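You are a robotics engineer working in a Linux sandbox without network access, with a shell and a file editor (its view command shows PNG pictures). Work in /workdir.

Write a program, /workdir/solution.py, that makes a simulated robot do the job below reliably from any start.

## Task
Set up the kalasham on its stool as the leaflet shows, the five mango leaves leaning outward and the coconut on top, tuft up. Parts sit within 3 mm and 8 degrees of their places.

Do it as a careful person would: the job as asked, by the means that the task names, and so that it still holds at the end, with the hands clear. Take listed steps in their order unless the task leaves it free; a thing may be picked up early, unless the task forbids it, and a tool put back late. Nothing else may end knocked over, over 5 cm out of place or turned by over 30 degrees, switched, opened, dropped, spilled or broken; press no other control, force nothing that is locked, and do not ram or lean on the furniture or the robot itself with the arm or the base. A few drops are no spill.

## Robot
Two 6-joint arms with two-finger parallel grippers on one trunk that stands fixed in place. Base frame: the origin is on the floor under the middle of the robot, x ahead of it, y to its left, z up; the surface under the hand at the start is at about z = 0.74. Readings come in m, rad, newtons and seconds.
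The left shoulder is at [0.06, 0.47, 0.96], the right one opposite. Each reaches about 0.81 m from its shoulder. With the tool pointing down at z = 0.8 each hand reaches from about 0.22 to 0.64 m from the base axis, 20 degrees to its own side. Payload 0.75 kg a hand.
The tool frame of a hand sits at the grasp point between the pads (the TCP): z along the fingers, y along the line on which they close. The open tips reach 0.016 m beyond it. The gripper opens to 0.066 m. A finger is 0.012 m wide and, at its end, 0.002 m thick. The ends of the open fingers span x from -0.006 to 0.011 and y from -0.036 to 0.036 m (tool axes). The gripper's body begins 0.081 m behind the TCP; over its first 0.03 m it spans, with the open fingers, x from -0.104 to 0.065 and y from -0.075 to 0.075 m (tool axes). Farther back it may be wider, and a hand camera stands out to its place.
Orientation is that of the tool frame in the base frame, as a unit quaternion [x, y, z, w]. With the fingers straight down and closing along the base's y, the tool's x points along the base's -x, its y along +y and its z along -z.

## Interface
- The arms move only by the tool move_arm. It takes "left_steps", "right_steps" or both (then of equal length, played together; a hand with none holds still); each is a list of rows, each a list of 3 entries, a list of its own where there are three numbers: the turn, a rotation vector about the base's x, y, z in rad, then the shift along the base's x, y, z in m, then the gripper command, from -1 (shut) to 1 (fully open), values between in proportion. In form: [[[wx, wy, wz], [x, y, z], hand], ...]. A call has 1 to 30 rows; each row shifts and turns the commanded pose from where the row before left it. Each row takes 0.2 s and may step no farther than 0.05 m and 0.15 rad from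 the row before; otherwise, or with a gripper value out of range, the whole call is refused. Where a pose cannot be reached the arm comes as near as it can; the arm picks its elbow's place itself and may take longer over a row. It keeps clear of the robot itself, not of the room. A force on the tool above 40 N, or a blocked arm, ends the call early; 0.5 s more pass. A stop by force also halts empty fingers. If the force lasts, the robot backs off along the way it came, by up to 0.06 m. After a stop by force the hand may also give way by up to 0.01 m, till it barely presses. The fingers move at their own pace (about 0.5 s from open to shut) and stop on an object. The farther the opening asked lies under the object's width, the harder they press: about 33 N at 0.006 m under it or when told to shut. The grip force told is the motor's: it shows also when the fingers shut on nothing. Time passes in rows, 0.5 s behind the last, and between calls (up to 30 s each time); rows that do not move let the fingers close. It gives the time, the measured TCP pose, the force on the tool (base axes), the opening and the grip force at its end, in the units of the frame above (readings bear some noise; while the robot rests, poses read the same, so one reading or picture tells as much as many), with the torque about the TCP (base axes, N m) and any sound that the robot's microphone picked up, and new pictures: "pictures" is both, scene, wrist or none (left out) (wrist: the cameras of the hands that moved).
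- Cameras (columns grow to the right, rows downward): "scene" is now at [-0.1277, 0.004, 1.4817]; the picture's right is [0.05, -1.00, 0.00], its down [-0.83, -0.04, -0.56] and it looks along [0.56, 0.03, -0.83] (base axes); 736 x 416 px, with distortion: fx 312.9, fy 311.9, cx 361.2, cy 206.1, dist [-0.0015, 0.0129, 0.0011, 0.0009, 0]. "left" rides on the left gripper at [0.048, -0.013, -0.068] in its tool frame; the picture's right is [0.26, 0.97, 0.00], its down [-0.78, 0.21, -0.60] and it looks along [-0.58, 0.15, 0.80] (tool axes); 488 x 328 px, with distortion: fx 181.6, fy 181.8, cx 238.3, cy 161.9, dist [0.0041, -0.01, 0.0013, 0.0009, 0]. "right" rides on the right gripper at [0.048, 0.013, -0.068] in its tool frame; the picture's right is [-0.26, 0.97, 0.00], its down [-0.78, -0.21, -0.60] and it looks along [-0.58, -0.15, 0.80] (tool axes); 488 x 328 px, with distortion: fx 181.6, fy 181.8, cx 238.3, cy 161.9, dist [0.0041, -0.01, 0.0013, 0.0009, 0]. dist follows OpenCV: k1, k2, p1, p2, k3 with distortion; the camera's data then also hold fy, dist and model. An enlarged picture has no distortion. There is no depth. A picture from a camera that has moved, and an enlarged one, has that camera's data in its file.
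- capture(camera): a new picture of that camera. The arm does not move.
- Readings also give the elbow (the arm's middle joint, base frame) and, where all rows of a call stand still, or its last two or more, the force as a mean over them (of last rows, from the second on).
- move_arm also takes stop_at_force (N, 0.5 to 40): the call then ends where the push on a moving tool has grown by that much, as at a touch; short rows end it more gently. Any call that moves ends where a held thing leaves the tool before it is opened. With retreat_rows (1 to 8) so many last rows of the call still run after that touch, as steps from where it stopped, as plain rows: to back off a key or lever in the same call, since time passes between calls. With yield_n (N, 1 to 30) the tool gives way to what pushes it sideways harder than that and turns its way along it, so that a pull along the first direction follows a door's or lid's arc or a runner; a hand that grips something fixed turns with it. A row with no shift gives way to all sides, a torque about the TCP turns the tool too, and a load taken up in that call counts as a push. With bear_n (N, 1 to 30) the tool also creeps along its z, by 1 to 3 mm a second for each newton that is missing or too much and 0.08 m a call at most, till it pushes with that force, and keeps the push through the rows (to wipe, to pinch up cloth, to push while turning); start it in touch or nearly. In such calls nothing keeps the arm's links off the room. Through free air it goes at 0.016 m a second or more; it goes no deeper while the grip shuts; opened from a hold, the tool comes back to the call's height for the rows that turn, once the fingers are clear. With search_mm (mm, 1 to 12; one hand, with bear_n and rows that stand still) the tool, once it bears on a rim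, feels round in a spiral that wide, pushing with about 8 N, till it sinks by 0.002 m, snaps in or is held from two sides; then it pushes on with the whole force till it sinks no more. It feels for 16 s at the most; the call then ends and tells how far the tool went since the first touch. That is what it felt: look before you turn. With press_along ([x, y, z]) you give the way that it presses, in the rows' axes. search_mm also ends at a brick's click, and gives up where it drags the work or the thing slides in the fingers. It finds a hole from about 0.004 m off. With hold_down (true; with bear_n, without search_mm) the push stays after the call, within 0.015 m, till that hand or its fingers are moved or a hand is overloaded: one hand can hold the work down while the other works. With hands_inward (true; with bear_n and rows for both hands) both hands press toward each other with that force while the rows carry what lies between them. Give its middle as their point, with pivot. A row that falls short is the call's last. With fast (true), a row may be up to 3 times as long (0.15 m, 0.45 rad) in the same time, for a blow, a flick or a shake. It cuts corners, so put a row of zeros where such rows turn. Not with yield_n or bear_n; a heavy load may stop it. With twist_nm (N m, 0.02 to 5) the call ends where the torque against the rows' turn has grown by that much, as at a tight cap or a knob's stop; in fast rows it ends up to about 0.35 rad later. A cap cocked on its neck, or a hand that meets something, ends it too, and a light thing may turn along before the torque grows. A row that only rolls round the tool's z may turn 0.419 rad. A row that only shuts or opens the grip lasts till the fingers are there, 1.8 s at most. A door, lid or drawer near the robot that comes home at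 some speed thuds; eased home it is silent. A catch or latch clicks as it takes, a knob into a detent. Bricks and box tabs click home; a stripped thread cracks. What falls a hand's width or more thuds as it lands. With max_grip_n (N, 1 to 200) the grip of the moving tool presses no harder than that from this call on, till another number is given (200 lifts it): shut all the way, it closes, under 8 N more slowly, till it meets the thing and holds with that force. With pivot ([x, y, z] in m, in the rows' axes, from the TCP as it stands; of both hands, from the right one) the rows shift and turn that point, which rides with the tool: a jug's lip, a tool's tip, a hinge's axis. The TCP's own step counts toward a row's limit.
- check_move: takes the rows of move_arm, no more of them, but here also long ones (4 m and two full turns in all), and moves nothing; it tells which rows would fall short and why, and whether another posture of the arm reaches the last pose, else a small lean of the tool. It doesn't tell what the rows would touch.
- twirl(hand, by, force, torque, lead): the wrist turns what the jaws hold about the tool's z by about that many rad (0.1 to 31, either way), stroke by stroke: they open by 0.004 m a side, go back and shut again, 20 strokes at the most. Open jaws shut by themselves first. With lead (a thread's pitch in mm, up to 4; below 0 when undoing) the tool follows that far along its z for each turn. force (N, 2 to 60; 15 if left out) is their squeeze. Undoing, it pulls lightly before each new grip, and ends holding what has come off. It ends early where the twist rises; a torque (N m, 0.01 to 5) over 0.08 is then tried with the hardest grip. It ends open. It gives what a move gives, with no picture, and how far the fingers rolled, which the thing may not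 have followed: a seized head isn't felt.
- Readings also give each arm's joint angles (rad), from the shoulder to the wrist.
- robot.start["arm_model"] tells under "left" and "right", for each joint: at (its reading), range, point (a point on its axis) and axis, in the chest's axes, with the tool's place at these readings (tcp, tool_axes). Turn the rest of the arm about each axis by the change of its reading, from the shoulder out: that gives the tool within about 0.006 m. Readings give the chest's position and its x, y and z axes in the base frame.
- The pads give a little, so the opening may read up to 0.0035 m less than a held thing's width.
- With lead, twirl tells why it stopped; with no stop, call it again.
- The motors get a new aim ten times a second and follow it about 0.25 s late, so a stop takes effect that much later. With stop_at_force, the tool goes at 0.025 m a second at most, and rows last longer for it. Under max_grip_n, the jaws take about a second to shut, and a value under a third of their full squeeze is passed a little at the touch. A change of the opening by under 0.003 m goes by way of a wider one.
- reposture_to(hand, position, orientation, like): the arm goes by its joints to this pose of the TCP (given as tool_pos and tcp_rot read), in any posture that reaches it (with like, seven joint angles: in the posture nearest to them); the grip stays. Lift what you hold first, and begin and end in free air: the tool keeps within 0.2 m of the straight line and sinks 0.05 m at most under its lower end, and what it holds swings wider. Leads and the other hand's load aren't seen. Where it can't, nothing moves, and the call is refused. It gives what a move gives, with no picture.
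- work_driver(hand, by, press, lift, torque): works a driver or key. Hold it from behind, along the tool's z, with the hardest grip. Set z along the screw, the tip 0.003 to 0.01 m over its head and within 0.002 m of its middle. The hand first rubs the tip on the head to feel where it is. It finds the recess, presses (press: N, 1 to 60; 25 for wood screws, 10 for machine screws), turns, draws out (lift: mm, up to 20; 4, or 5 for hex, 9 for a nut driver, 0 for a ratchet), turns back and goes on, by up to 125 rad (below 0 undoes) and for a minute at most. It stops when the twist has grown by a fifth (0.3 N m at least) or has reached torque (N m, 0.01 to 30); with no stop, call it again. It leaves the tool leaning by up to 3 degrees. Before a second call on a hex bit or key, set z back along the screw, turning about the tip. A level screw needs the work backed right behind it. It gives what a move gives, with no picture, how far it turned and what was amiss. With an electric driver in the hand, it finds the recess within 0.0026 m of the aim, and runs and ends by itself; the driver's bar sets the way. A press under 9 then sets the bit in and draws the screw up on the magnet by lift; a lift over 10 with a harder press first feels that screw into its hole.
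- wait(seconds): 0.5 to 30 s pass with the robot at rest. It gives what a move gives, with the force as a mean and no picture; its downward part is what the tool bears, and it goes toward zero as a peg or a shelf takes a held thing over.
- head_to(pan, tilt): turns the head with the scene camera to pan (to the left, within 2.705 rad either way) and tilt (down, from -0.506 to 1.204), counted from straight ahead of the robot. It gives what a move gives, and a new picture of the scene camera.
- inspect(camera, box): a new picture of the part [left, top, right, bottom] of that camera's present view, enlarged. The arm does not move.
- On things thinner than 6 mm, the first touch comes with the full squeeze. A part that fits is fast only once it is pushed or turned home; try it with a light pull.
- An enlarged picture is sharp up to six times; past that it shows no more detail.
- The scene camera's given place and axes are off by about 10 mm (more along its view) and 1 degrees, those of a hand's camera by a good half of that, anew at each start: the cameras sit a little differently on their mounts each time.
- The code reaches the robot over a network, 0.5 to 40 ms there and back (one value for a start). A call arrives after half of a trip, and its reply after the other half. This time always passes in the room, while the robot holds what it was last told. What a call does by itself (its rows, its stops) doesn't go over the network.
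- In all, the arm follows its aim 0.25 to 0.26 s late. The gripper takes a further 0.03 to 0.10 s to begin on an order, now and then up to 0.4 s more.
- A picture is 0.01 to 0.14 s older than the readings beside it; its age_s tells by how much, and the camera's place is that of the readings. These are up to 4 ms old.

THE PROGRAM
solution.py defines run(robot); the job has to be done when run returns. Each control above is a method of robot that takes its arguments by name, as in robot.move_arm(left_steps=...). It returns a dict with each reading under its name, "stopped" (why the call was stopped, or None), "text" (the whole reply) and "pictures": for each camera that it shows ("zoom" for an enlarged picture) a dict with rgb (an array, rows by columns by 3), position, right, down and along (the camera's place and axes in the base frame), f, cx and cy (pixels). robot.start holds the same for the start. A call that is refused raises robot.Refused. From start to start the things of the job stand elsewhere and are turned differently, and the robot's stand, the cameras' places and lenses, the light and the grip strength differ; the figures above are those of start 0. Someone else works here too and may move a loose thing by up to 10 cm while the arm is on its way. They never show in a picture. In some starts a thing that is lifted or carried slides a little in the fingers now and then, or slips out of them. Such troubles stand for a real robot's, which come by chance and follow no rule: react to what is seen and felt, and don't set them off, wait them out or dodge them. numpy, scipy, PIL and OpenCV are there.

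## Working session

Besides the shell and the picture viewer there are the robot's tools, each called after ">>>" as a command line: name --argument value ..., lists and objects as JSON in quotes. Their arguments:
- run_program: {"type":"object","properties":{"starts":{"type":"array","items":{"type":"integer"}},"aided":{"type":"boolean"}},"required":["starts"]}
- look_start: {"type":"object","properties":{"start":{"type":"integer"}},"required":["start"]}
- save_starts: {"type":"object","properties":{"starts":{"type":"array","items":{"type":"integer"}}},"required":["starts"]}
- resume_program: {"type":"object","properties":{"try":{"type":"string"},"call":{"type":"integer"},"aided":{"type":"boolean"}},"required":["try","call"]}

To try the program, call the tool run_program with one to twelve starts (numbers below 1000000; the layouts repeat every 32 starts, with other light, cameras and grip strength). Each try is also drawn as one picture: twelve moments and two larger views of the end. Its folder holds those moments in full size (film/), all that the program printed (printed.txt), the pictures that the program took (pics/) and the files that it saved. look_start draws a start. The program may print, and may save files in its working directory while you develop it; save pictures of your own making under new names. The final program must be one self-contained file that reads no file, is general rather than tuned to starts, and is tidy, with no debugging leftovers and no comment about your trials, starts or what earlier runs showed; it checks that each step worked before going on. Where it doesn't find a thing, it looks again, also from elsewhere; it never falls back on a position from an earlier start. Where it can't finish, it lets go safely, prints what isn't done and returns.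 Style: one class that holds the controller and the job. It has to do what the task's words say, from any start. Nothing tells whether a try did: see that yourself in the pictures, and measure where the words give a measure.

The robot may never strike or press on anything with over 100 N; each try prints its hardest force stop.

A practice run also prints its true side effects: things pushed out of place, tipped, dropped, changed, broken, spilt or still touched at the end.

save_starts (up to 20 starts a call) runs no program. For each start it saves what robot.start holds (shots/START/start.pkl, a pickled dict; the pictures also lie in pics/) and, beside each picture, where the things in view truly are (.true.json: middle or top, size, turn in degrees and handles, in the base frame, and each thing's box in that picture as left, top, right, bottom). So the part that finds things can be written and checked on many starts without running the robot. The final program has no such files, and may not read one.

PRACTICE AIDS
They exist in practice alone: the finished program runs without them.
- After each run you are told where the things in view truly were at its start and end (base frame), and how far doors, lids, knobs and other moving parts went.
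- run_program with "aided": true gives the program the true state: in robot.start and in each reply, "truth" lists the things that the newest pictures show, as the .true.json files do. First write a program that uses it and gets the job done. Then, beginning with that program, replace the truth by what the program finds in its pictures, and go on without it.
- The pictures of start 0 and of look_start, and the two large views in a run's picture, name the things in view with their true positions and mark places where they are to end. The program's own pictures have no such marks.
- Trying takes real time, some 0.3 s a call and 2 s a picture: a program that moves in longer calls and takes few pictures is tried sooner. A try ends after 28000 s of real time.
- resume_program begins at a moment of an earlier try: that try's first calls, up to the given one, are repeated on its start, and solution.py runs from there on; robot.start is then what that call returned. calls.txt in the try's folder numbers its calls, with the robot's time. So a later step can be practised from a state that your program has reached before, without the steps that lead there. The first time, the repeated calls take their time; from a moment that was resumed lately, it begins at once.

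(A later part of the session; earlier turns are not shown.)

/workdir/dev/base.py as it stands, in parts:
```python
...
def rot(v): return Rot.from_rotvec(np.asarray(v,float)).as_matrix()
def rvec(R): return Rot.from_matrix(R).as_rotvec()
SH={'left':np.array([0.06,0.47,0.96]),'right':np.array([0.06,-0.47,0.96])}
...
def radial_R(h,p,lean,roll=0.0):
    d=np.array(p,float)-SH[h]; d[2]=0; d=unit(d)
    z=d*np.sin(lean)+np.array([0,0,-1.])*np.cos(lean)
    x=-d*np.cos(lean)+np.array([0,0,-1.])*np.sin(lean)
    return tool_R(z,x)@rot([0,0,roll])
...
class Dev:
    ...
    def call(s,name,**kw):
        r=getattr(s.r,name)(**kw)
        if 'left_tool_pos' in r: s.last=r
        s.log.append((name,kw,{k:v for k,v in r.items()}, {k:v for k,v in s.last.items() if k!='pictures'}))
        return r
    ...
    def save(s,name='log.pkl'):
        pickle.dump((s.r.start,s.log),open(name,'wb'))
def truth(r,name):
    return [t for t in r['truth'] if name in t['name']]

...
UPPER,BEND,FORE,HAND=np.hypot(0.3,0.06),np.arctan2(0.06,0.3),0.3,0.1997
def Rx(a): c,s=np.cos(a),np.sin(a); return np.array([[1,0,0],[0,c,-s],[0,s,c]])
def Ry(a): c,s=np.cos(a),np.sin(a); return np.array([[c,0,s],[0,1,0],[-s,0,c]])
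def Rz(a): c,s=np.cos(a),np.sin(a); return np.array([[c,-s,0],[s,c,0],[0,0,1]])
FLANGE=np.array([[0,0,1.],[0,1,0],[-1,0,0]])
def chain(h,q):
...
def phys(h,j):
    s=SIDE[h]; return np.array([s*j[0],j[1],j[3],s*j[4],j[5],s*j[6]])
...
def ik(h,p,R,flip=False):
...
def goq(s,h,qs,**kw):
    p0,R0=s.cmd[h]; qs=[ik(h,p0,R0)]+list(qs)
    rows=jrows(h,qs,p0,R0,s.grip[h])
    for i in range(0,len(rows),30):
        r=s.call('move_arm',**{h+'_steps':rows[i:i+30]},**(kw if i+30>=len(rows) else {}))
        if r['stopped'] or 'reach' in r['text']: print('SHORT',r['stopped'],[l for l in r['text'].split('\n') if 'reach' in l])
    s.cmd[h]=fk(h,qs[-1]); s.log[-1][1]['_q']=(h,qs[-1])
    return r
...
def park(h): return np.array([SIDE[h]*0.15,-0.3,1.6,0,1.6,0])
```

View /tmp/v.png

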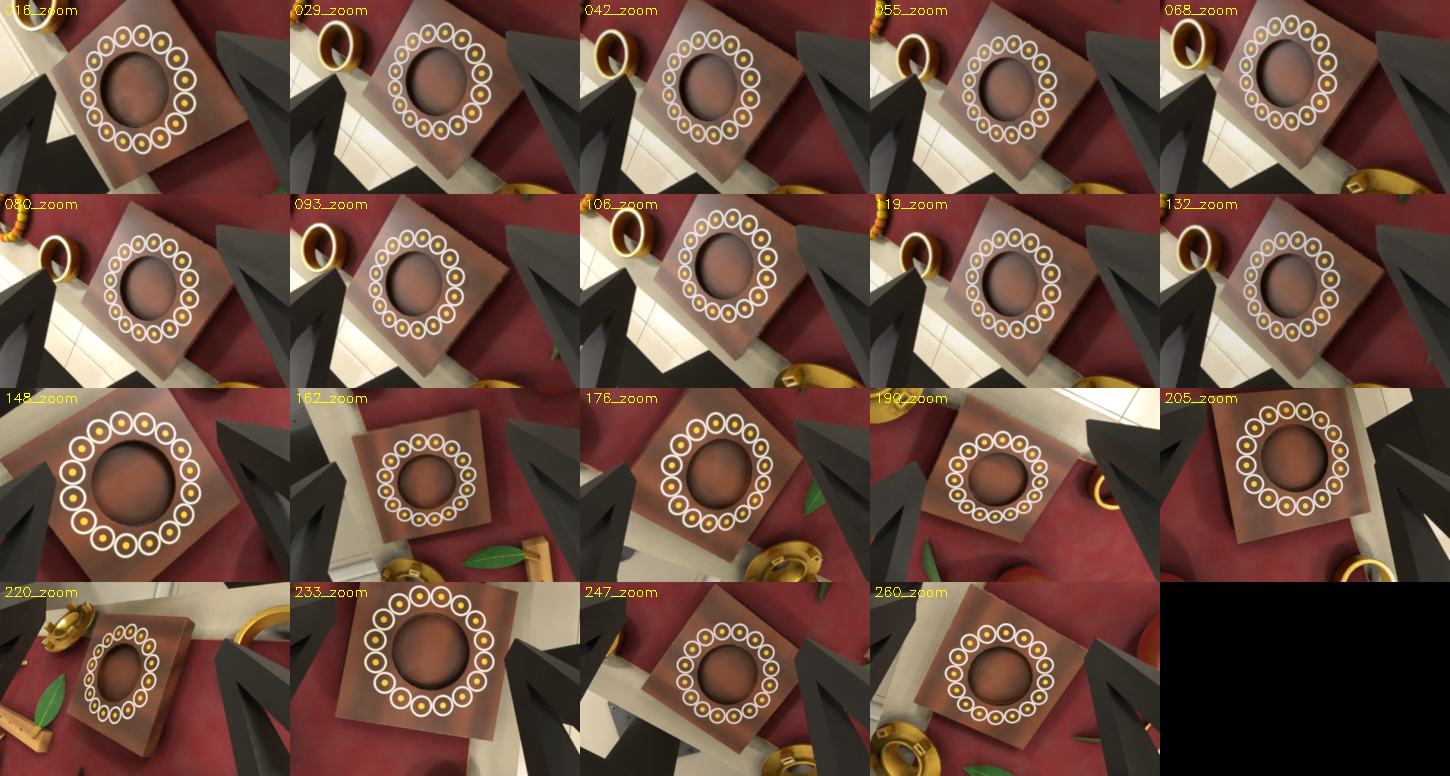

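```bash
cd /workdir && cat > dev/dots.py <<'EOF'
from base import *
def cam_R(pic):
    M=np.column_stack([pic['right'],pic['down'],pic['along']]); u,_,v=np.linalg.svd(M); return u@v
def find_dots(rgb):
    f=rgb.astype(np.float32); g=cv2.GaussianBlur(f[...,1],(0,0),0.7)
    th=g-cv2.GaussianBlur(g,(0,0),7)
    m=(th>6).astype(np.uint8)
    n,lab,st,cen=cv2.connectedComponentsWithStats(m,connectivity=4)
    out=[]
    for i in range(1,n):
        x,y,w,h,a=st[i]
        if a<6 or a>400 or a<0.45*w*h or max(w,h)>3.5*min(w,h): continue
        sub=lab[y:y+h,x:x+w]==i; px=f[y:y+h,x:x+w][sub].mean(0)
        if px[2]>0.72*px[1] or px[1]<0.55*px[0]: continue
        ww=(g[y:y+h,x:x+w]-g[y:y+h,x:x+w][sub].min()+2)*sub; yy,xx=np.mgrid[y:y+h,x:x+w]
        out.append([(ww*xx).sum()/ww.sum(),(ww*yy).sum()/ww.sum()])
    return np.array(out)
def dots3(c,yaw,r=0.0515,ph=0):
    a=yaw+ph+np.arange(16)*np.pi/8
    return c+np.column_stack([r*np.cos(a),r*np.sin(a),0*a])
def proj(pic,P,R=None,C=None):
    R=cam_R(pic) if R is None else R; C=pic['position'] if C is None else C
    v=(P-C)@R; return v[...,:2]/v[...,2:]*pic['f']+[pic['cx'],pic['cy']]
def pnp(pic,P):
    D=find_dots(pic['rgb']); uv=proj(pic,P); best=None
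    for a in D:
        for b in uv:
            if np.linalg.norm(a-b)>70: continue
            e=np.linalg.norm((uv+a-b)[:,None]-D[None],axis=2).min(1); s=np.minimum(e,14).sum()
            if best is None or s<best[0]: best=(s,a-b)
    u=uv+best[1]; K=np.array([[pic['f'],0,pic['cx']],[0,pic['f'],pic['cy']],[0,0,1]])
    R=cam_R(pic); rv=rvec(R.T).reshape(3,1); tv=(-R.T@pic['position']).reshape(3,1)
    for thr in (14,8,4,2):
        E=np.linalg.norm(u[:,None]-D[None],axis=2); j=E.argmin(1); ok=E.min(1)<thr
        if ok.sum()<8: return None
        _,rv,tv=cv2.solvePnP(P[ok],D[j[ok]],K,None,rv,tv,True)
        R=rot(rv.ravel()).T; C=-R@tv.ravel(); u=proj(pic,P,R,C)
    return R,C,ok,D[j],np.sqrt(np.mean(np.sum((u-D[j])[ok]**2,1)))
if __name__=='__main__':
    import sys
    s,log=pickle.load(open('runs/006_start25/log.pkl','rb')); t=truth(s,'stool')[0]
    P=dots3(np.array(t['centre'])+[0,0,0.015],np.radians(t['yaw']))
    ims=[]
    for n,kw,r,last in log:
        if n=='inspect' and kw['camera']=='right':
            pic=r['pictures']['zoom']; o=pnp(pic,P)
            if o is None: print('none'); continue
            R,C,ok,D,e=o
            if len(ims)<6:
                print(ok.sum(),round(e,2),(C-pic['position'])*1000,np.degrees(rvec(R@cam_R(pic).T)))
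                c=np.array(t['centre'])+[0,0,0.015]; y=np.radians(t['yaw'])
                g=np.stack(np.meshgrid(np.arange(-450,450)/5000,np.arange(-450,450)/5000),-1)
                W=c+g[...,:1]*[np.cos(y),np.sin(y),0]+g[...,1:]*[-np.sin(y),np.cos(y),0]
                uv=proj(pic,W,R,C).astype(np.float32)
                ims.append(cv2.remap(pic['rgb'][...,::-1],uv[...,0],uv[...,1],cv2.INTER_CUBIC))
    im=np.hstack(ims[:2]).copy()
    for k in (0,900):
        cv2.rectangle(im,(k+450-360,450-360),(k+450+360,450+360),(0,255,0),1); cv2.circle(im,(k+450,450),180,(0,255,0),1)
    cv2.imwrite('/tmp/v.png',cv2.resize(im,None,fx=0.8,fy=0.8,interpolation=cv2.INTER_AREA))
EOF
PYTHONPATH=dev python3 dev/dots.py
```

```text
Traceback (most recent call last):
  File "/workdir/dev/dots.py", line 1, in <module>
    from base import *
  File "/workdir/dev/base.py", line 3, in <module>
    import cv2
ModuleNotFoundError: No module named 'cv2'
```

View /tmp/v.png

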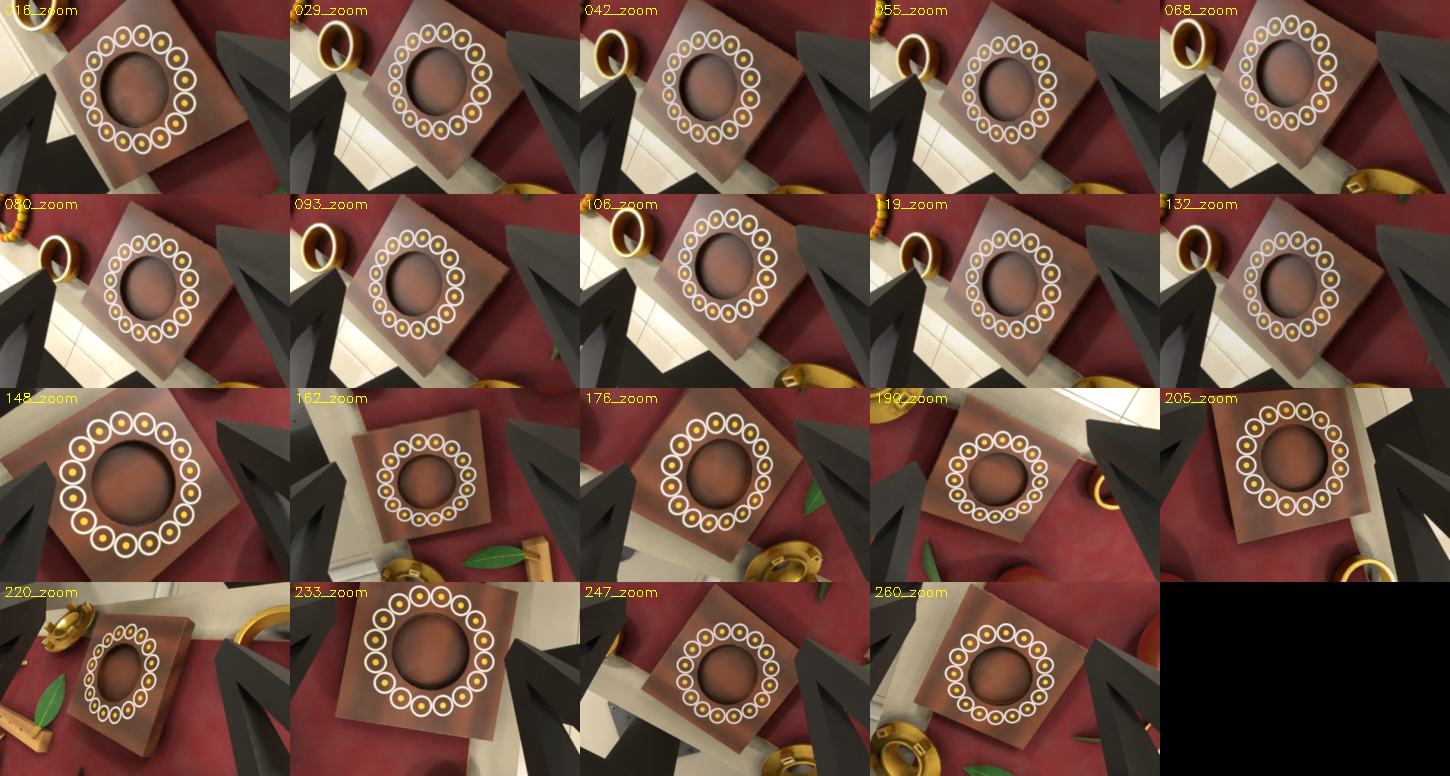

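```bash
cd /workdir && rm /tmp/v.png; python3 dev/dots.py
```

```text
16 0.1 [-5.0558  8.1138 10.1035] [ 1.6327 -1.0365 -1.0998]
16 0.09 [4.2362 0.4566 8.4891] [ 0.2126 -1.136  -1.5304]
16 0.08 [-2.4808  0.5679  7.9629] [-0.2389 -0.9582 -2.13  ]
16 0.09 [-1.7565  4.1335 13.6757] [ 1.3344 -0.7024 -1.4764]
16 0.1 [ 3.6608 -1.1972  9.7786] [ 0.2816 -1.1559 -1.4922]
16 0.09 [ 3.0888 -4.2911 10.5943] [ 0.2723 -0.8504 -1.5187]
```

View /tmp/v.png

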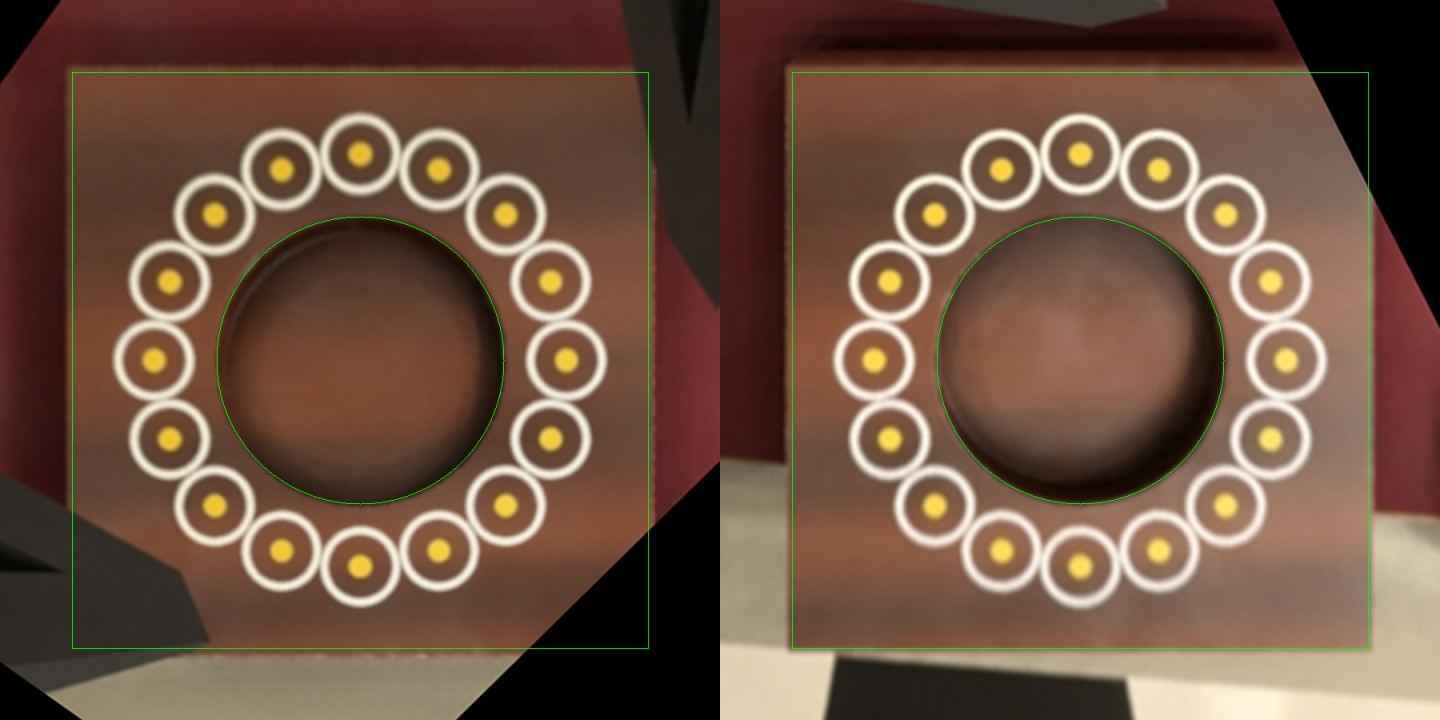

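```bash
cd /workdir && cat > dev/cal0.py <<'EOF'
from dots import *
out={}
for st in (25,0,22):
    s,log=pickle.load(open(f'runs/006_start{st}/log.pkl','rb')); t=truth(s,'stool')[0]
    P=dots3(np.array(t['centre'])+[0,0,0.015],np.radians(t['yaw']),0.0505)
    rec=[]; qc={}
    for n,kw,r,last in log:
        if '_q' in kw: qc[kw['_q'][0]]=kw['_q'][1]
        if n=='inspect' and kw['camera']!='scene':
            h=kw['camera']; pic=r['pictures']['zoom']; o=pnp(pic,P)
            if o is None or o[4]>0.3: print(st,h,'bad'); continue
            R,C,ok,D,e=o
            rec.append(dict(h=h,qc=qc[h],q=phys(h,last[h+'_joint angles']),p=np.array(last[h+'_tool_pos']),Rt=Rot.from_quat(last[h+'_tcp_rot']).as_matrix(),Rr=cam_R(pic),Cr=pic['position'],R=R,C=C,ok=ok,D=D,pic={k:v for k,v in pic.items() if k!='rgb'},F=last[h+'_contact_force'],T=last[h+'_torque']))
    out[st]=(t,rec)
    for h in SH:
        rr=[r for r in rec if r['h']==h]
        M=np.array([rvec(r['Rt'].T@r['Rr']) for r in rr]); Q=np.array([r['Rt'].T@(r['Cr']-r['p']) for r in rr])
        print(st,h,len(rr),'mount',M.mean(0),Q.mean(0)*1000,Q.std(0)*1000)
        E=np.array([np.r_[(r['C']-r['Cr'])*1000,np.degrees(rvec(r['R']@r['Rr'].T))] for r in rr]); print('  err mean',E.mean(0),'sd',E.std(0))
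pickle.dump(out,open('dev/cal.pkl','wb'))
t,rec=out[25]; rr=[r for r in rec if r['h']=='right']
b=rr[5]; p,R,ax,pts=chain('right',b['q']); print(b['q'])
J=np.vstack([np.cross(ax,b['C']-pts).T,ax.T])
for r in rr[5:61]:
    dt=np.linalg.solve(J,np.r_[r['C']-b['C'],rvec(r['R']@b['R'].T)]); dr=np.linalg.solve(J,np.r_[r['Cr']-b['Cr'],rvec(r['Rr']@b['Rr'].T)])
    print('cmd',np.round((r['qc']-b['qc'])*1000).astype(int),'read',np.round(dr*1000).astype(int),'true-read',np.round((dt-dr)*1000).astype(int))
EOF
python3 dev/cal0.py
```

```text
25 left bad
25 left 29 mount [-0.5445 -0.4188  1.2634] [ 47.7445 -12.6192 -67.6982] [0.4967 0.4485 0.321 ]
  err mean [-0.5993 -1.3462 -4.4997  2.2304 -1.5577 -1.8242] sd [3.8054 2.7808 3.4998 0.5387 0.6499 0.8523]
25 right 84 mount [-0.4472 -0.5821  1.7583] [ 47.3644  12.3109 -67.4858] [0.2968 0.2652 0.1899]
  err mean [ 0.0774 -0.2886  5.5069  0.6518 -0.7977 -1.4188] sd [2.6682 2.9856 1.5465 0.6424 0.3027 0.4446]
0 right bad
0 right bad
0 right bad
0 right bad
0 left bad
0 left bad
0 left 28 mount [-0.5438 -0.4184  1.2635] [ 47.7766 -12.6921 -68.0194] [0.4326 0.466  0.2086]
  err mean [-13.9557 -15.9982   1.9824  -0.3247  -3.7945  -2.3487] sd [5.23   5.2959 5.1875 1.1797 1.3485 1.6627]
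0 right 80 mount [-0.4485 -0.5821  1.7588] [ 47.6145  12.4622 -67.4057] [0.3697 0.2561 0.2101]
  err mean [ 2.1481 -5.9817 11.8015 -1.8595  1.6146  0.8553] sd [1.7515 1.9835 1.1129 0.9023 0.8586 0.8669]
22 left bad
22 left 29 mount [-0.5436 -0.4193  1.2621] [ 47.6622 -12.1555 -68.1788] [0.4093 0.4027 0.2152]
  err mean [-11.805    0.1518  -2.8924  -0.5459  -3.6554  -1.2532] sd [7.1085 6.0732 5.8642 1.1413 0.8076 1.1992]
22 right 84 mount [-0.4484 -0.5812  1.7579] [ 47.162   12.5756 -67.5208] [0.3009 0.2925 0.2079]
  err mean [-1.8269  2.5914 -1.3007  0.8733 -1.3623  2.2353] sd [1.0689 1.5708 0.616  0.4572 0.7439 0.2401]
[0.744 0.236 1.908 0.798 0.4   2.595]
cmd [0 0 0 0 0 0] read [0 0 0 0 0 0] true-read [0 0 0 0 0 0]
cmd [15  0  0  0  0  0] read [17 -1  2 -5  3 10] true-read [ 0 -1  0 -2  1  2]
cmd [30  0  0  0  0  0] read [30 -3  4 -8  3 10] true-read [ 1  0  0 -2 -1  4]
cmd [60  0  0  0  0  0] read [63 -5  8  2 -3  3] true-read [ 1  0 -1 -3 -1  5]
cmd [45  0  0  0  0  0] read [51 -5  7 -6  6  6] true-read [ 2  0 -1 -2 -1  3]
cmd [30  0  0  0  0  0] read [40 -4  6 -3  0  8] true-read [ 1  1 -1 -1  0  3]
cmd [15  0  0  0  0  0] read [25 -3  4 -8  0 10] true-read [ 0  0  0  1  0 -1]
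cmd [0 0 0 0 0 0] read [11 -3  3 -9  1 11] true-read [ 1 -1  1 -1  0  1]
cmd [-30   0   0   0   0   0] read [-20  -4   5 -12  -1  15] true-read [-1 -1  2  5  0 -5]
cmd [0 0 0 0 0 0] read [  6  -4   6 -15  -1  18] true-read [-2 -1  1  5 -1 -4]
cmd [ 0 15  0  0  0  0] read [ 6 -5  7 -8  2 14] true-read [ 0  0  0  2 -1 -2]
cmd [ 0 30  0  0  0  0] read [ 6  4  7 -9  0  9] true-read [ 0  0  0  2  0 -1]
cmd [ 0 60  0  0  0  0] read [ 6 33 10 -9  2 11] true-read [ 0  1  0  4  0 -4]
cmd [ 0 45  0  0  0  0] read [  6  33  10 -15   0  24] true-read [ 0  1  0  5 -2 -5]
cmd [ 0 30  0  0  0  0] read [  6  30   9 -18   5  24] true-read [ 0  1  1  6 -1 -6]
cmd [ 0 15  0  0  0  0] read [  6  15   7 -22   7  28] true-read [ 0 -1  1  4 -1 -3]
cmd [0 0 0 0 0 0] read [  6   0   7 -26   9  27] true-read [ 0 -1  0  2  0 -1]
cmd [  0 -30   0   0   0   0] read [  6 -30   5 -30  10  35] true-read [ 0 -1  1  2  0 -1]
cmd [0 0 0 0 0 0] read [  6 -26   4 -14   9  18] true-read [ 0 -2  1  6  0 -8]
cmd [ 0  0 15  0  0  0] read [  6 -23  12  -8   5  10] true-read [ 0  0  0  2  0 -1]
cmd [ 0  0 30  0  0  0] read [  6 -22  29  -9   1  20] true-read [-1 -1  1  4  0 -3]
cmd [ 0  0 60  0  0  0] read [  5 -24  61 -14  -1  20] true-read [ 0  0  1  5  0 -4]
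cmd [ 0  0 45  0  0  0] read [  6 -25  63 -17   1  24] true-read [-1  1  0  5 -1 -5]
cmd [ 0  0 30  0  0  0] read [  5 -23  44 -19   7  25] true-read [ 0  0  1  3 -1 -3]
cmd [ 0  0 15  0  0  0] read [  6 -23  28 -20   8  25] true-read [ 0  0  1  4 -1 -4]
cmd [0 0 0 0 0 0] read [  6 -22  14 -29   4  33] true-read [ 0 -1  1  3  0 -2]
cmd [  0   0 -30   0   0   0] read [  7 -22 -16 -19   7  24] true-read [-1 -1  0 -3  1  3]
cmd [0 0 0 0 0 0] read [  6 -22  -4 -10   3  17] true-read [ 0 -1  1  3 -1 -2]
cmd [ 0  0  0 30  0  0] read [  7 -22  -2  16   3  17] true-read [-1 -1  1  2  0 -2]
cmd [ 0  0  0 60  0  0] read [  6 -19  -2  39   6  18] true-read [-1 -1  1  4  0 -4]
cmd [  0   0   0 120   0   0] read [  7 -19  -2  99   6  21] true-read [-2  0  2  5  0 -7]
cmd [ 0  0  0 90  0  0] read [  7 -19  -2  69   6  24] true-read [-2  0  2  6  1 -6]
cmd [ 0  0  0 60  0  0] read [  7 -18  -3  31   6  33] true-read [-1 -1  2  5  0 -5]
cmd [ 0  0  0 30  0  0] read [  6 -19   0  24   5  21] true-read [ 0  0  1  2  0 -2]
cmd [0 0 0 0 0 0] read [  5 -18   0 -17   7  24] true-read [ 0 -1  1  5  1 -1]
cmd [  0   0   0 -60   0   0] read [  5 -18   1 -73   6  16] true-read [ 1 -1  0  2 -1  1]
cmd [0 0 0 0 0 0] read [  6 -19   0 -31   9  25] true-read [ 0  0  0  2  0 -2]
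cmd [ 0  0  0  0 30  0] read [  6 -19   0 -25  30  30] true-read [ 0 -1  1  4 -1 -3]
cmd [ 0  0  0  0 60  0] read [  7 -20   2 -20  63  29] true-read [ 0  1 -1  5 -2 -4]
cmd [  0   0   0   0 120   0] read [  7 -23   6   6 124  -2] true-read [ 1  2 -1  1 -3  0]
cmd [ 0  0  0  0 90  0] read [  7 -22   4   9  99  -6] true-read [ 1  2 -1  4 -1 -3]
cmd [ 0  0  0  0 60  0] read [  7 -20   1   2  69   1] true-read [ 0  0  1  3 -1 -3]
cmd [ 0  0  0  0 30  0] read [  7 -19   1  -5  39  12] true-read [ 0  0  1  2 -1 -1]
cmd [0 0 0 0 0 0] read [  7 -18   0 -12  12  21] true-read [ 0 -1  1  1  1 -1]
cmd [  0   0   0   0 -60   0] read [  6 -18   1 -26 -58  30] true-read [-1 -2  1  4  1 -3]
cmd [0 0 0 0 0 0] read [  7 -18   1 -14  -2  19] true-read [-1 -1  2  0 -2  0]
cmd [ 0  0  0  0  0 30] read [  6 -18   1 -12   2  45] true-read [ 0 -1  1  5  1 -4]
cmd [ 0  0  0  0  0 60] read [  7 -18   2 -26   6  84] true-read [-1  0  1  8  2 -7]
cmd [  0   0   0   0   0 120] read [  8 -18   2 -17   6 138] true-read [ -2  -1   3  17   1 -17]
cmd [ 0  0  0  0  0 90] read [  7 -18   1 -10   8 108] true-read [ -2  -1   3  15   0 -15]
cmd [ 0  0  0  0  0 60] read [  7 -18   2 -16   4  88] true-read [-1  0  1  9  0 -8]
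cmd [ 0  0  0  0  0 30] read [  6 -18   1 -18   7  60] true-read [ 0 -1  1  7  0 -6]
cmd [0 0 0 0 0 0] read [  6 -18   2 -26   4  37] true-read [ 0 -1  1  4  0 -1]
cmd [  0   0   0   0   0 -60] read [  6 -18   4 -18  -2 -32] true-read [ 0 -1  0 -4 -1  6]
cmd [0 0 0 0 0 0] read [  6 -17   4  -5   3  -4] true-read [ 0 -1  0 -2  0  3]
cmd [  357   365  -585 -1009   467   123] read [  379   205  -253 -1240   121   363] true-read [ 20   6 -17 -23   0  45]
```

```bash
cd /workdir && cat > dev/cal1.py <<'EOF'
from dots import *
from scipy.optimize import least_squares
out=pickle.load(open('dev/cal.pkl','rb'))
MR={'left':rot([-0.5440,-0.4188,1.2630]),'right':rot([-0.4480,-0.5818,1.7583])}
MP={'left':np.array([47.75,-12.5,-67.9])/1000,'right':np.array([47.45,12.45,-67.6])/1000}
def grav(h,q):
    p,R,ax,pts=chain(h,q)
    coms=[(0.8,(pts[1]+pts[2])/2*1.0,1),(0.35,pts[2]+0.3*(pts[3]-pts[2]),2),(0.45,pts[2]+0.8*(pts[3]-pts[2]),3),(0.12,p-R[:,2]*0.16,4),(0.5,p+R@[-0.01,0,-0.105],5)]
    t=np.zeros(6)
    for m,c,k in coms:
        t[:k+1]+=np.einsum('ij,ij->i',ax[:k+1],np.cross(c-pts[:k+1],[0,0,-9.81*m]))
    return t
def feats(r,use):
    h=r['h']; Rt=r['Rr']@MR[h].T; p=r['Cr']-Rt@MP[h]; q=ik(h,p,Rt)
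    if q is None: q=r['q']
    p,R,ax,pts=chain(h,q); C=r['Cr']
    J=np.vstack([np.cross(ax,C-pts).T,ax.T]); t=grav(h,q); cols={}
    cols['off']=J
    cols['mount']=np.block([[R,np.zeros((3,3))],[np.zeros((3,3)),R]])
    cols['flex']=(J*t)[:,1:5]
    cols['play']=(J*np.tanh(t/0.03))[:,[1,3,4,5]]
    cols['gain']=J*(q-[0,0.3,1.5,0,1,0])
    cols['sin']=np.hstack([J*np.sin(q),J*np.cos(q)])
    cols['dir']=J*np.sign(r['qc']-q)
    I=np.eye(3)
    cols['base']=np.block([[I,np.cross(I,C-SH[h]).T[:,:2]],[np.zeros((3,3)),I[:,:2]]])
    cols['scale']=np.r_[C-r['S'],0,0,0][:,None]
    Rp=np.vstack([np.cross(I,p-C).T*-1,I])
    cols['tcprot']=Rp
    return np.hstack([cols[u] for u in use]),[cols[u].shape[1] for u in use]
if __name__=='__main__':
  for use in (['off','mount'],['off','mount','base','scale'],['off','mount','flex','base','scale'],['off','mount','flex','play','base','scale'],['off','mount','flex','gain','base','scale'],['off','mount','flex','dir','base','scale'],['off','mount','flex','sin','base','scale']):
    print(use)
    for st,(t,rec) in out.items():
        for h in SH:
            rr=[r for r in rec if r['h']==h]
            if h=='right': rr=rr[:6]+rr[6:58:13]+rr[-22:]
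            for r in rr: r['S']=np.array(t['centre'])+[0,0,0.015]
            A=np.array([feats(r,use)[0] for r in rr]); n=feats(rr[0],use)[1]
            y=np.array([np.r_[r['C']-r['Cr'],rvec(r['R']@r['Rr'].T)] for r in rr])
            # express at the stool
            T=np.array([np.block([[np.eye(3),np.cross(np.eye(3),r['S']-r['Cr']).T],[np.zeros((3,3)),np.eye(3)*0.1]]) for r in rr])
            A=T@A; y=(T@y[...,None])[...,0]
            AA=A.reshape(-1,A.shape[2]); x=np.linalg.solve(AA.T@AA+1e-4*np.eye(AA.shape[1]),AA.T@y.ravel())
            e=y-A@x
            print('  ',st,h,'mm %.2f deg %.2f'%(e[:,:3].std()*1000,np.degrees(e[:,3:].std()*10)),' '.join(f'{u}{np.round(v*1000).astype(int)}' for u,v in zip(use,np.split(x,np.cumsum(n)))) if len(use) in (5,) or 'play' in use else '')
EOF
python3 dev/cal1.py
```

```text
['off', 'mount']
   25 left mm 0.55 deg 0.22 
   25 right mm 0.58 deg 0.25 
   0 left mm 0.78 deg 0.44 
   0 right mm 0.60 deg 0.36 
   22 left mm 0.56 deg 0.29 
   22 right mm 0.51 deg 0.25 
['off', 'mount', 'base', 'scale']
   25 left mm 0.22 deg 0.11 
   25 right mm 0.22 deg 0.10 
   0 left mm 0.63 deg 0.21 
   0 right mm 0.46 deg 0.16 
   22 left mm 0.31 deg 0.09 
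   22 right mm 0.21 deg 0.10 
['off', 'mount', 'flex', 'base', 'scale']
   25 left mm 0.21 deg 0.11 off[-17   3   5  44  14  -1] mount[ -3   1  -1  -3 -14  -1] flex[ 0 -2 -4 -2] base[ 5 -1 -1  2 -4] scale[1]
   25 right mm 0.22 deg 0.10 off[ -5 -12  -5   4 -27   2] mount[ 3  3  0 -4 -8  2] flex[ 0  0 -1  1] base[-8  1  2 -7 12] scale[0]
   0 left mm 0.58 deg 0.21 off[-20 -42  -2  71 -49  -9] mount[ 4  0 -2  9 -7 -9] flex[  0   0 -32 -14] base[-14  -7  -3  33  26] scale[-5]
   0 right mm 0.45 deg 0.16 off[  4   4  -7   5  40 -15] mount[  5   1 -12  -1 -11 -15] flex[0 1 5 2] base[ 9 -2  2 -1  0] scale[0]
   22 left mm 0.29 deg 0.09 off[ -8   1  -6  23 -45  22] mount[-5 10 -2  2 10 22] flex[ 0  1 -6 -4] base[-9  0  1  5  4] scale[5]
   22 right mm 0.21 deg 0.10 off[  1  -6  -8  -4  -5 -22] mount[ -4   2   2   3  -2 -23] flex[ 0  0 -1 -2] base[-4 -1  0 -4  9] scale[2]
['off', 'mount', 'flex', 'play', 'base', 'scale']
   25 left mm 0.21 deg 0.10 off[-17   2   4  45  14   0] mount[ -3   1  -1  -3 -14   0] flex[ 0 -2 -5 -5] play[2 0 1 2] base[ 5  0 -1  3 -3] scale[1]
   25 right mm 0.22 deg 0.09 off[ -5  -6  -5   4 -27   2] mount[ 3  3  0 -4 -8  2] flex[0 0 0 1] play[-6  0  0  2] base[-8  1  1 -7 12] scale[0]
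   0 left mm 0.57 deg 0.21 off[-20 -21  -1  72 -49  -9] mount[ 4  0 -2  9 -7 -9] flex[  0  -1 -31  -5] play[-21   0  -1  -2] base[-13  -7  -3  34  26] scale[-6]
   0 right mm 0.46 deg 0.15 off[  4   1  -6   5  40 -15] mount[  5   1 -12  -1 -11 -15] flex[0 0 3 3] play[1 0 0 2] base[ 9 -2  1 -1  0] scale[0]
   22 left mm 0.29 deg 0.09 off[ -8   1  -7  23 -45  22] mount[-5 10 -2  2 10 22] flex[ 0  1 -7 -4] play[1 0 0 1] base[-9  0  1  5  4] scale[4]
   22 right mm 0.20 deg 0.09 off[  1  -4  -8  -4  -5 -22] mount[ -4   2   2   3  -2 -23] flex[ 0  0 -5 -7] play[-4  1  1  0] base[-4 -1  0 -5 10] scale[2]
['off', 'mount', 'flex', 'gain', 'base', 'scale']
   25 left mm 0.19 deg 0.10 
   25 right mm 0.21 deg 0.10 
   0 left mm 0.54 deg 0.19 
   0 right mm 0.42 deg 0.16 
   22 left mm 0.26 deg 0.10 
   22 right mm 0.20 deg 0.10 
['off', 'mount', 'flex', 'dir', 'base', 'scale']
   25 left mm 0.20 deg 0.11 
   25 right mm 0.21 deg 0.10 
   0 left mm 0.55 deg 0.21 
   0 right mm 0.43 deg 0.15 
   22 left mm 0.28 deg 0.09 
   22 right mm 0.19 deg 0.10 
['off', 'mount', 'flex', 'sin', 'base', 'scale']
   25 left mm 0.20 deg 0.10 
   25 right mm 0.20 deg 0.09 
   0 left mm 0.49 deg 0.19 
   0 right mm 0.42 deg 0.15 
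   22 left mm 0.24 deg 0.09 
   22 right mm 0.20 deg 0.09 
```

```bash
cd /workdir && cat > dev/cal2.py <<'EOF'
from cal1 import *
import base
def model(h,q,x):
    t=grav(h,q)
    q=q+x['off']+np.r_[0,x['flex'],0]*t+x['gain']*(q-[0,0.3,1.5,0,1,0])+x['play']*np.tanh(t/0.03)
    L=x['len']; B=rot(np.r_[x['tilt'],0])
    R1=B@Rz(q[0]); R2=R1@Ry(q[1]); e=SH[h]+x['base']+R2@[0.06+L[0],0,0.3+L[1]]
    R3=R2@Ry(q[2]-np.pi/2); w=e+R3[:,0]*(FORE+L[2])
    R6=R3@Rx(q[3])@Ry(q[4])@Rx(q[5]); p=w+R6[:,0]*HAND; R=R6@FLANGE
    return p+R@(MP[h]+x['mp']),R@rot(x['mr'])@MR[h]
SZ=dict(off=(6,.05),flex=(4,.02),gain=(6,.02),play=(6,.01),len=(3,.005),tilt=(2,.02),base=(3,.02),mp=(3,.008),mr=(3,.008),sp=(3,.0004),sy=(1,.005),sc=(1,.002))
for use in (['off','mp','mr','base','sy','sc'],['off','mp','mr','base','sy','sc','flex'],['off','mp','mr','base','sy','sc','len'],['off','mp','mr','sp','sy','sc','len','flex'],['off','mp','mr','base','sy','sc','play'],['off','mp','mr','base','sy','sc','gain'],['off','mp','mr','base','sy','sc','tilt']):
    print(use)
    for st,(t,rec) in out.items():
        for h in SH:
            rr=[r for r in rec if r['h']==h]
            if h=='right': rr=rr[:6]+rr[6:58:13]+rr[-22:]
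            for r in rr:
                Rt=r['Rr']@MR[h].T; q=ik(h,r['Cr']-Rt@MP[h],Rt); r['qq']=r['q'] if q is None else q
            def un(v):
                x={k:np.zeros(n) for k,(n,s) in SZ.items()}; i=0
                for k in use: n,s=SZ[k]; x[k]=v[i:i+n]*s; i+=n
                return x
            def res(v):
                x=un(v); P=dots3(np.array(t['centre'])+[0,0,0.015]+x['sp'],np.radians(t['yaw'])+x['sy'][0],0.0505*(1+x['sc'][0])); o=[]
                for r in rr:
                    C,R=model(h,r['qq'],x); o.append(((proj(r['pic'],P,R,C)-r['D'])[r['ok']]).ravel())
                return np.r_[np.concatenate(o),v*1.5]
            n=sum(SZ[k][0] for k in use); s=least_squares(res,np.zeros(n),method='lm'); x=un(s.x)
            print('  ',st,h[0],'px %.2f'%s.fun[:-n].std(),' '.join(f'{k}{np.round(x[k]*1000,0).astype(int)}' for k in (use if len(use)==6 else ['base']+use[6:])))
EOF
python3 dev/cal2.py
```

```text
['off', 'mp', 'mr', 'base', 'sy', 'sc']
   25 l px 0.41 off[-18   1   2  45  13  -2] mp[-3  1  0] mr[ -4 -14   0] base[ 6  0 -1] sy[0] sc[0]
   25 r px 0.43 off[ -2  -2  -8   4 -27   8] mp[ 3  3 -1] mr[-5 -7  0] base[-8  0 -1] sy[0] sc[-1]
   0 l px 1.05 off[-16  -5  -6  75 -50 -13] mp[3 1 0] mr[ 8 -4  0] base[-16  -7  -8] sy[-1] sc[0]
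   0 r px 0.84 off[ -3  10  -8   4  42 -35] mp[  5   2 -13] mr[  1 -12  -1] base[6 0 2] sy[0] sc[1]
   22 l px 0.40 off[-10   6  -4  22 -47  39] mp[-4  8 -3] mr[ 0 11  1] base[-8  0  1] sy[0] sc[1]
   22 r px 0.34 off[  5   1  -9  -3  -6 -40] mp[-4  3  1] mr[ 2 -1 -1] base[-3 -2 -1] sy[0] sc[-1]
['off', 'mp', 'mr', 'base', 'sy', 'sc', 'flex']
   25 l px 0.40 base[ 6  0 -2] flex[ 0  0 -3  0]
   25 r px 0.42 base[-9  0  1] flex[-1  0  4  4]
   0 l px 0.98 base[-17  -5  -5] flex[ -2   6 -11  -4]
   0 r px 0.83 base[7 1 3] flex[0 1 4 0]
   22 l px 0.38 base[-7  1  1] flex[ 0  0 -4 -3]
   22 r px 0.32 base[-4 -2  0] flex[-1  0 -2 -2]
['off', 'mp', 'mr', 'base', 'sy', 'sc', 'len']
   25 l px 0.41 base[ 6  0 -1] len[0 0 0]
   25 r px 0.42 base[-10  -3   1] len[0 1 2]
   0 l px 1.04 base[-18  -7  -6] len[ 0 -1  1]
   0 r px 0.83 base[10  4  0] len[ 0 -3 -3]
   22 l px 0.40 base[-6 -2  1] len[ 0 -2 -1]
   22 r px 0.32 base[-5 -3  1] len[0 1 2]
['off', 'mp', 'mr', 'sp', 'sy', 'sc', 'len', 'flex']
   25 l px 0.41 base[0 0 0] len[0 2 2] flex[ 0  0 -3 -1]
   25 r px 0.43 base[0 0 0] len[-1 -3 -1] flex[1 1 6 5]
   0 l px 1.00 base[0 0 0] len[ 1 -4 -1] flex[-1  8 -5 -1]
   0 r px 0.85 base[0 0 0] len[0 2 2] flex[ 0  1  1 -2]
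   22 l px 0.39 base[0 0 0] len[ 0 -2 -2] flex[-1  0 -4 -3]
   22 r px 0.33 base[0 0 0] len[ 0 -2 -2] flex[-1  0  0  0]
['off', 'mp', 'mr', 'base', 'sy', 'sc', 'play']
   25 l px 0.39 base[ 6  0 -1] play[ 0  0  0 -1  0  0]
   25 r px 0.43 base[-8  0 -1] play[0 0 0 0 0 2]
   0 l px 1.05 base[-17  -7  -7] play[ 0  0  0 -1  0  1]
   0 r px 0.83 base[6 0 2] play[ 0  0  0  1  0 -2]
   22 l px 0.40 base[-8  0  1] play[0 0 0 0 0 0]
   22 r px 0.33 base[-3 -2 -1] play[ 0  0  0  1  0 -1]
['off', 'mp', 'mr', 'base', 'sy', 'sc', 'gain']
   25 l px 0.37 base[ 4 -1  1] gain[-4 -2 -1 -1 -2  0]
   25 r px 0.39 base[-9 -1  2] gain[ 3 -4 -1 -3 -3  0]
   0 l px 0.97 base[-19  -6  -3] gain[ -6 -15  -8   0  -6  -2]
   0 r px 0.81 base[6 0 4] gain[-3 -5 -3 -3 -3  0]
   22 l px 0.38 base[-8  1  1] gain[0 1 3 2 2 0]
   22 r px 0.31 base[-4 -3  1] gain[ 1 -2  2  0  0  0]
['off', 'mp', 'mr', 'base', 'sy', 'sc', 'tilt']
   25 l px 0.41 base[ 6  0 -1] tilt[ 1 -4]
   25 r px 0.38 base[-8  1  1] tilt[-12  18]
   0 l px 1.00 base[-14  -7  -1] tilt[26 17]
   0 r px 0.83 base[5 0 1] tilt[ 7 -4]
   22 l px 0.39 base[-7  2  0] tilt[-9 -9]
   22 r px 0.33 base[-3 -2 -1] tilt[-1  5]
```

```bash
cd /workdir
cat > dev/e4.py <<'EOF'
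def run(robot):
    d=Dev(robot); h='right'
    for k in SH: d.goq(k,[park(k)])
    p=np.array([0.48,-0.05,0.92]); q=ik(h,p,rot([0,0,0.5])@radial_R(h,p,0.6,0.5)); print(q)
    d.goq(h,[q])
    for k in range(4): d.call('wait',seconds=[0.5,1,3,10][k])
    for j in range(6):
        off=0; st=0.002 if j<3 else 0.004
        for s,n in ((1,18),(-1,26),(1,8)):
            for i in range(n):
                off+=s*st; qq=q.copy(); qq[j]+=off; d.goq(h,[qq])
    d.save()
EOF
cat dev/base.py dev/e4.py > solution.py
cat > dev/a4.py <<'EOF'
from base import *
import glob
def readq(h,last):
    q=phys(h,last[h+'_joint angles']); p,R,ax,pts=chain(h,q)
    J=np.vstack([np.cross(ax,p-pts).T/1e-4,ax.T/1e-3,np.eye(6)/1e-3])
    e=np.r_[(np.array(last[h+'_tool_pos'])-p)/1e-4,rvec(Rot.from_quat(last[h+'_tcp_rot']).as_matrix()@R.T)/1e-3,np.zeros(6)]
    return q+np.linalg.lstsq(J,e,rcond=None)[0]
if __name__=='__main__':
  for f in sorted(glob.glob('runs/007*/log.pkl')):
    s,log=pickle.load(open(f,'rb'))
    for n,kw,r,last in log[2:7]: print(n,r['clock'],r['right_tool_pos'])
    L=[(kw['_q'][1],readq('right',last),last) for n,kw,r,last in log if '_q' in kw and kw['_q'][0]=='right'][1:]
    q0=L[0][0]; L=L[1:]
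    for j in range(6):
        print(j,' '.join('%.0f:%.1f'%((c[j]-q0[j])*1000,(m[j]-q0[j])*1000) for c,m,_ in L[j*52:(j+1)*52]))
        print('   others sd',np.std([m-q0 for c,m,_ in L[j*52:(j+1)*52]],0)*1000)
EOF
```

```text
(no output)
```

>>> run_program --starts '[3]'

```text
start 3: the program ran to its end; ended at 254 s after 319 calls; force stops 0; side effects: none; picture: runs/007_start3/film.png
truly, at the start (base frame, m): kalasham stool middle [0.384, -0.091, 0.764], turned -12.0 degrees; brass pot ring middle [0.441, 0.104, 0.76], turned -50.0 degrees; kalasham pot middle [0.579, -0.094, 0.798], turned 23.0 degrees; marigold ring middle [0.417, 0.245, 0.757], turned -102.0 degrees; brass leaf collar middle [0.437, -0.274, 0.765], turned 98.0 degrees; enamel mango leaf middle [0.582, -0.518, 0.741], turned -5.0 degrees; enamel mango leaf middle [0.356, -0.242, 0.746], turned -125.0 degrees; enamel mango leaf middle [0.631, -0.332, 0.746], turned -73.0 degrees; enamel mango leaf middle [0.473, -0.523, 0.741], turned -126.0 degrees; enamel mango leaf middle [0.441, -0.437, 0.746], turned -40.0 degrees; turmeric coconut middle [0.741, 0.202, 0.773], turned 74.0 degrees; red felt board middle [0.487, -0.067, 0.753], turned -88.0 degrees
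truly, at the end (base frame, m): kalasham stool middle [0.384, -0.091, 0.764], turned -12.0 degrees; brass pot ring middle [0.441, 0.104, 0.76], turned -50.0 degrees; kalasham pot middle [0.579, -0.094, 0.798], turned 23.0 degrees; marigold ring middle [0.417, 0.245, 0.757], turned -102.0 degrees; brass leaf collar middle [0.437, -0.274, 0.765], turned 98.0 degrees; enamel mango leaf middle [0.582, -0.518, 0.741], turned -5.0 degrees; enamel mango leaf middle [0.356, -0.242, 0.746], turned -125.0 degrees; enamel mango leaf middle [0.631, -0.332, 0.746], turned -73.0 degrees; enamel mango leaf middle [0.473, -0.523, 0.741], turned -126.0 degrees; enamel mango leaf middle [0.441, -0.437, 0.746], turned -40.0 degrees; turmeric coconut middle [0.741, 0.202, 0.773], turned 74.0 degrees; red felt board middle [0.487, -0.067, 0.753], turned -88.0 degrees; kalasham leaflet middle [0.799, -0.118, 0.873], turned -95.0 degrees
[ 0.6766  0.5738  1.3176  0.469   0.7958 -0.3628]
```

```bash
cd /workdir; python3 dev/a4.py
```

```text
move_arm 9.4 [0.4749, -0.0578, 0.9142]
wait 10.4 [0.4759, -0.0569, 0.9142]
wait 11.9 [0.476, -0.0567, 0.9142]
wait 15.4 [0.4761, -0.0564, 0.9142]
wait 25.9 [0.4761, -0.056, 0.914]
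0 2:-6.1 4:-5.3 6:-1.6 8:0.2 10:2.2 12:4.3 14:7.2 16:7.7 18:10.9 20:12.3 22:15.1 24:16.5 26:17.4 28:17.8 30:19.8 32:23.7 34:24.5 36:24.8 34:25.0 32:24.8 30:25.4 28:25.4 26:25.4 24:25.1 22:25.0 20:22.6 18:19.6 16:17.6 14:16.3 12:14.5 10:12.3 8:11.4 6:8.5 4:8.2 2:4.6 0:3.9 -2:2.7 -4:1.1 -6:-3.3 -8:-4.5 -10:-5.2 -12:-8.4 -14:-8.5 -16:-10.5 -14:-10.6 -12:-10.7 -10:-11.5 -8:-11.6 -6:-11.4 -4:-10.1 -2:-8.6 0:-8.3
   others sd [12.8867  3.6041  6.2096  3.1117  4.2311  2.2739]
1 2:1.4 4:2.6 6:2.6 8:2.7 10:3.0 12:3.7 14:7.1 16:7.8 18:10.2 20:11.9 22:13.7 24:13.9 26:13.9 28:17.0 30:22.2 32:26.7 34:26.8 36:27.8 34:28.1 32:28.5 30:28.4 28:28.0 26:28.0 24:27.8 22:28.2 20:28.0 18:27.7 16:28.5 14:28.3 12:27.4 10:27.1 8:26.0 6:24.3 4:23.8 2:22.5 0:22.0 -2:21.2 -4:20.3 -6:15.9 -8:15.9 -10:13.4 -12:13.3 -14:7.0 -16:6.3 -14:6.3 -12:5.9 -10:5.4 -8:5.3 -6:4.8 -4:4.8 -2:4.7 0:4.7
   others sd [0.9042 9.8329 3.2757 2.8503 3.9441 1.8699]
2 2:16.7 4:17.9 6:22.1 8:23.1 10:23.4 12:23.8 14:25.9 16:29.6 18:29.9 20:30.5 22:37.4 24:37.4 26:40.5 28:42.7 30:42.4 32:42.8 34:47.6 36:48.1 34:48.5 32:47.8 30:46.4 28:45.1 26:44.9 24:38.1 22:38.1 20:36.7 18:36.3 16:35.6 14:35.8 12:34.7 10:32.5 8:32.5 6:30.9 4:23.0 2:23.7 0:23.7 -2:22.6 -4:17.2 -6:15.5 -8:12.7 -10:9.1 -12:6.3 -14:6.8 -16:6.0 -14:5.8 -12:6.0 -10:6.3 -8:6.3 -6:11.0 -4:15.5 -2:18.4 0:18.6
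   others sd [ 0.5114  0.3596 13.3612  2.3864  4.4569  1.992 ]
3 4:23.3 8:23.7 12:28.4 16:28.4 20:30.4 24:35.6 28:36.7 32:46.0 36:46.0 40:46.0 44:61.7 48:61.7 52:61.7 56:61.7 60:76.2 64:76.2 68:75.7 72:90.4 68:84.8 64:84.0 60:76.0 56:75.9 52:68.9 48:67.8 44:60.1 40:60.1 36:53.2 32:53.2 28:46.0 24:45.8 20:39.2 16:31.6 12:31.6 8:23.3 4:23.3 0:12.8 -4:12.7 -8:5.6 -12:3.9 -16:0.1 -20:-8.0 -24:-8.0 -28:-8.5 -32:-13.9 -28:-14.8 -24:-15.0 -20:-15.0 -16:-4.5 -12:-2.9 -8:7.2 -4:7.2 0:11.3
   others sd [ 0.2478  0.387   1.8015 30.7789  2.9536  1.2386]
4 4:-12.0 8:0.2 12:-1.0 16:2.4 20:17.7 24:15.1 28:12.4 32:20.9 36:26.8 40:22.1 44:32.5 48:31.6 52:34.8 56:41.0 60:40.8 64:52.8 68:55.9 72:57.8 68:57.5 64:57.2 60:57.0 56:50.9 52:43.6 48:43.6 44:35.7 40:35.9 36:31.3 32:26.6 28:16.3 24:16.3 20:17.0 16:9.1 12:9.6 8:2.7 4:1.6 0:0.3 -4:-8.3 -8:-10.2 -12:-10.6 -16:-20.0 -20:-31.8 -24:-32.6 -28:-32.5 -32:-42.8 -28:-41.3 -24:-40.2 -20:-29.3 -16:-28.6 -12:-24.4 -8:-25.0 -4:-11.9 0:-11.2
   others sd [ 0.2938  0.3141  2.3677  3.8677 29.7064  3.1518]
5 4:-6.9 8:-6.9 12:-3.4 16:-3.4 20:2.4 24:1.9 28:14.4 32:17.3 36:17.7 40:17.7 44:30.6 48:30.0 52:31.6 56:31.6 60:31.7 64:55.5 68:54.0 72:52.7 68:52.1 64:53.0 60:52.8 56:53.0 52:40.8 48:40.9 44:40.2 40:30.7 36:30.1 32:30.1 28:19.8 24:17.4 20:17.4 16:17.4 12:7.8 8:7.8 4:7.6 0:-13.6 -4:-13.5 -8:-14.4 -12:-13.9 -16:-26.0 -20:-27.8 -24:-30.8 -28:-32.1 -32:-36.2 -28:-36.2 -24:-39.9 -20:-34.8 -16:-33.0 -12:-33.0 -8:-33.2 -4:-22.3 0:-22.7
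   others sd [ 0.2747  0.3459  1.5438  2.3565  3.6647 29.6261]
```

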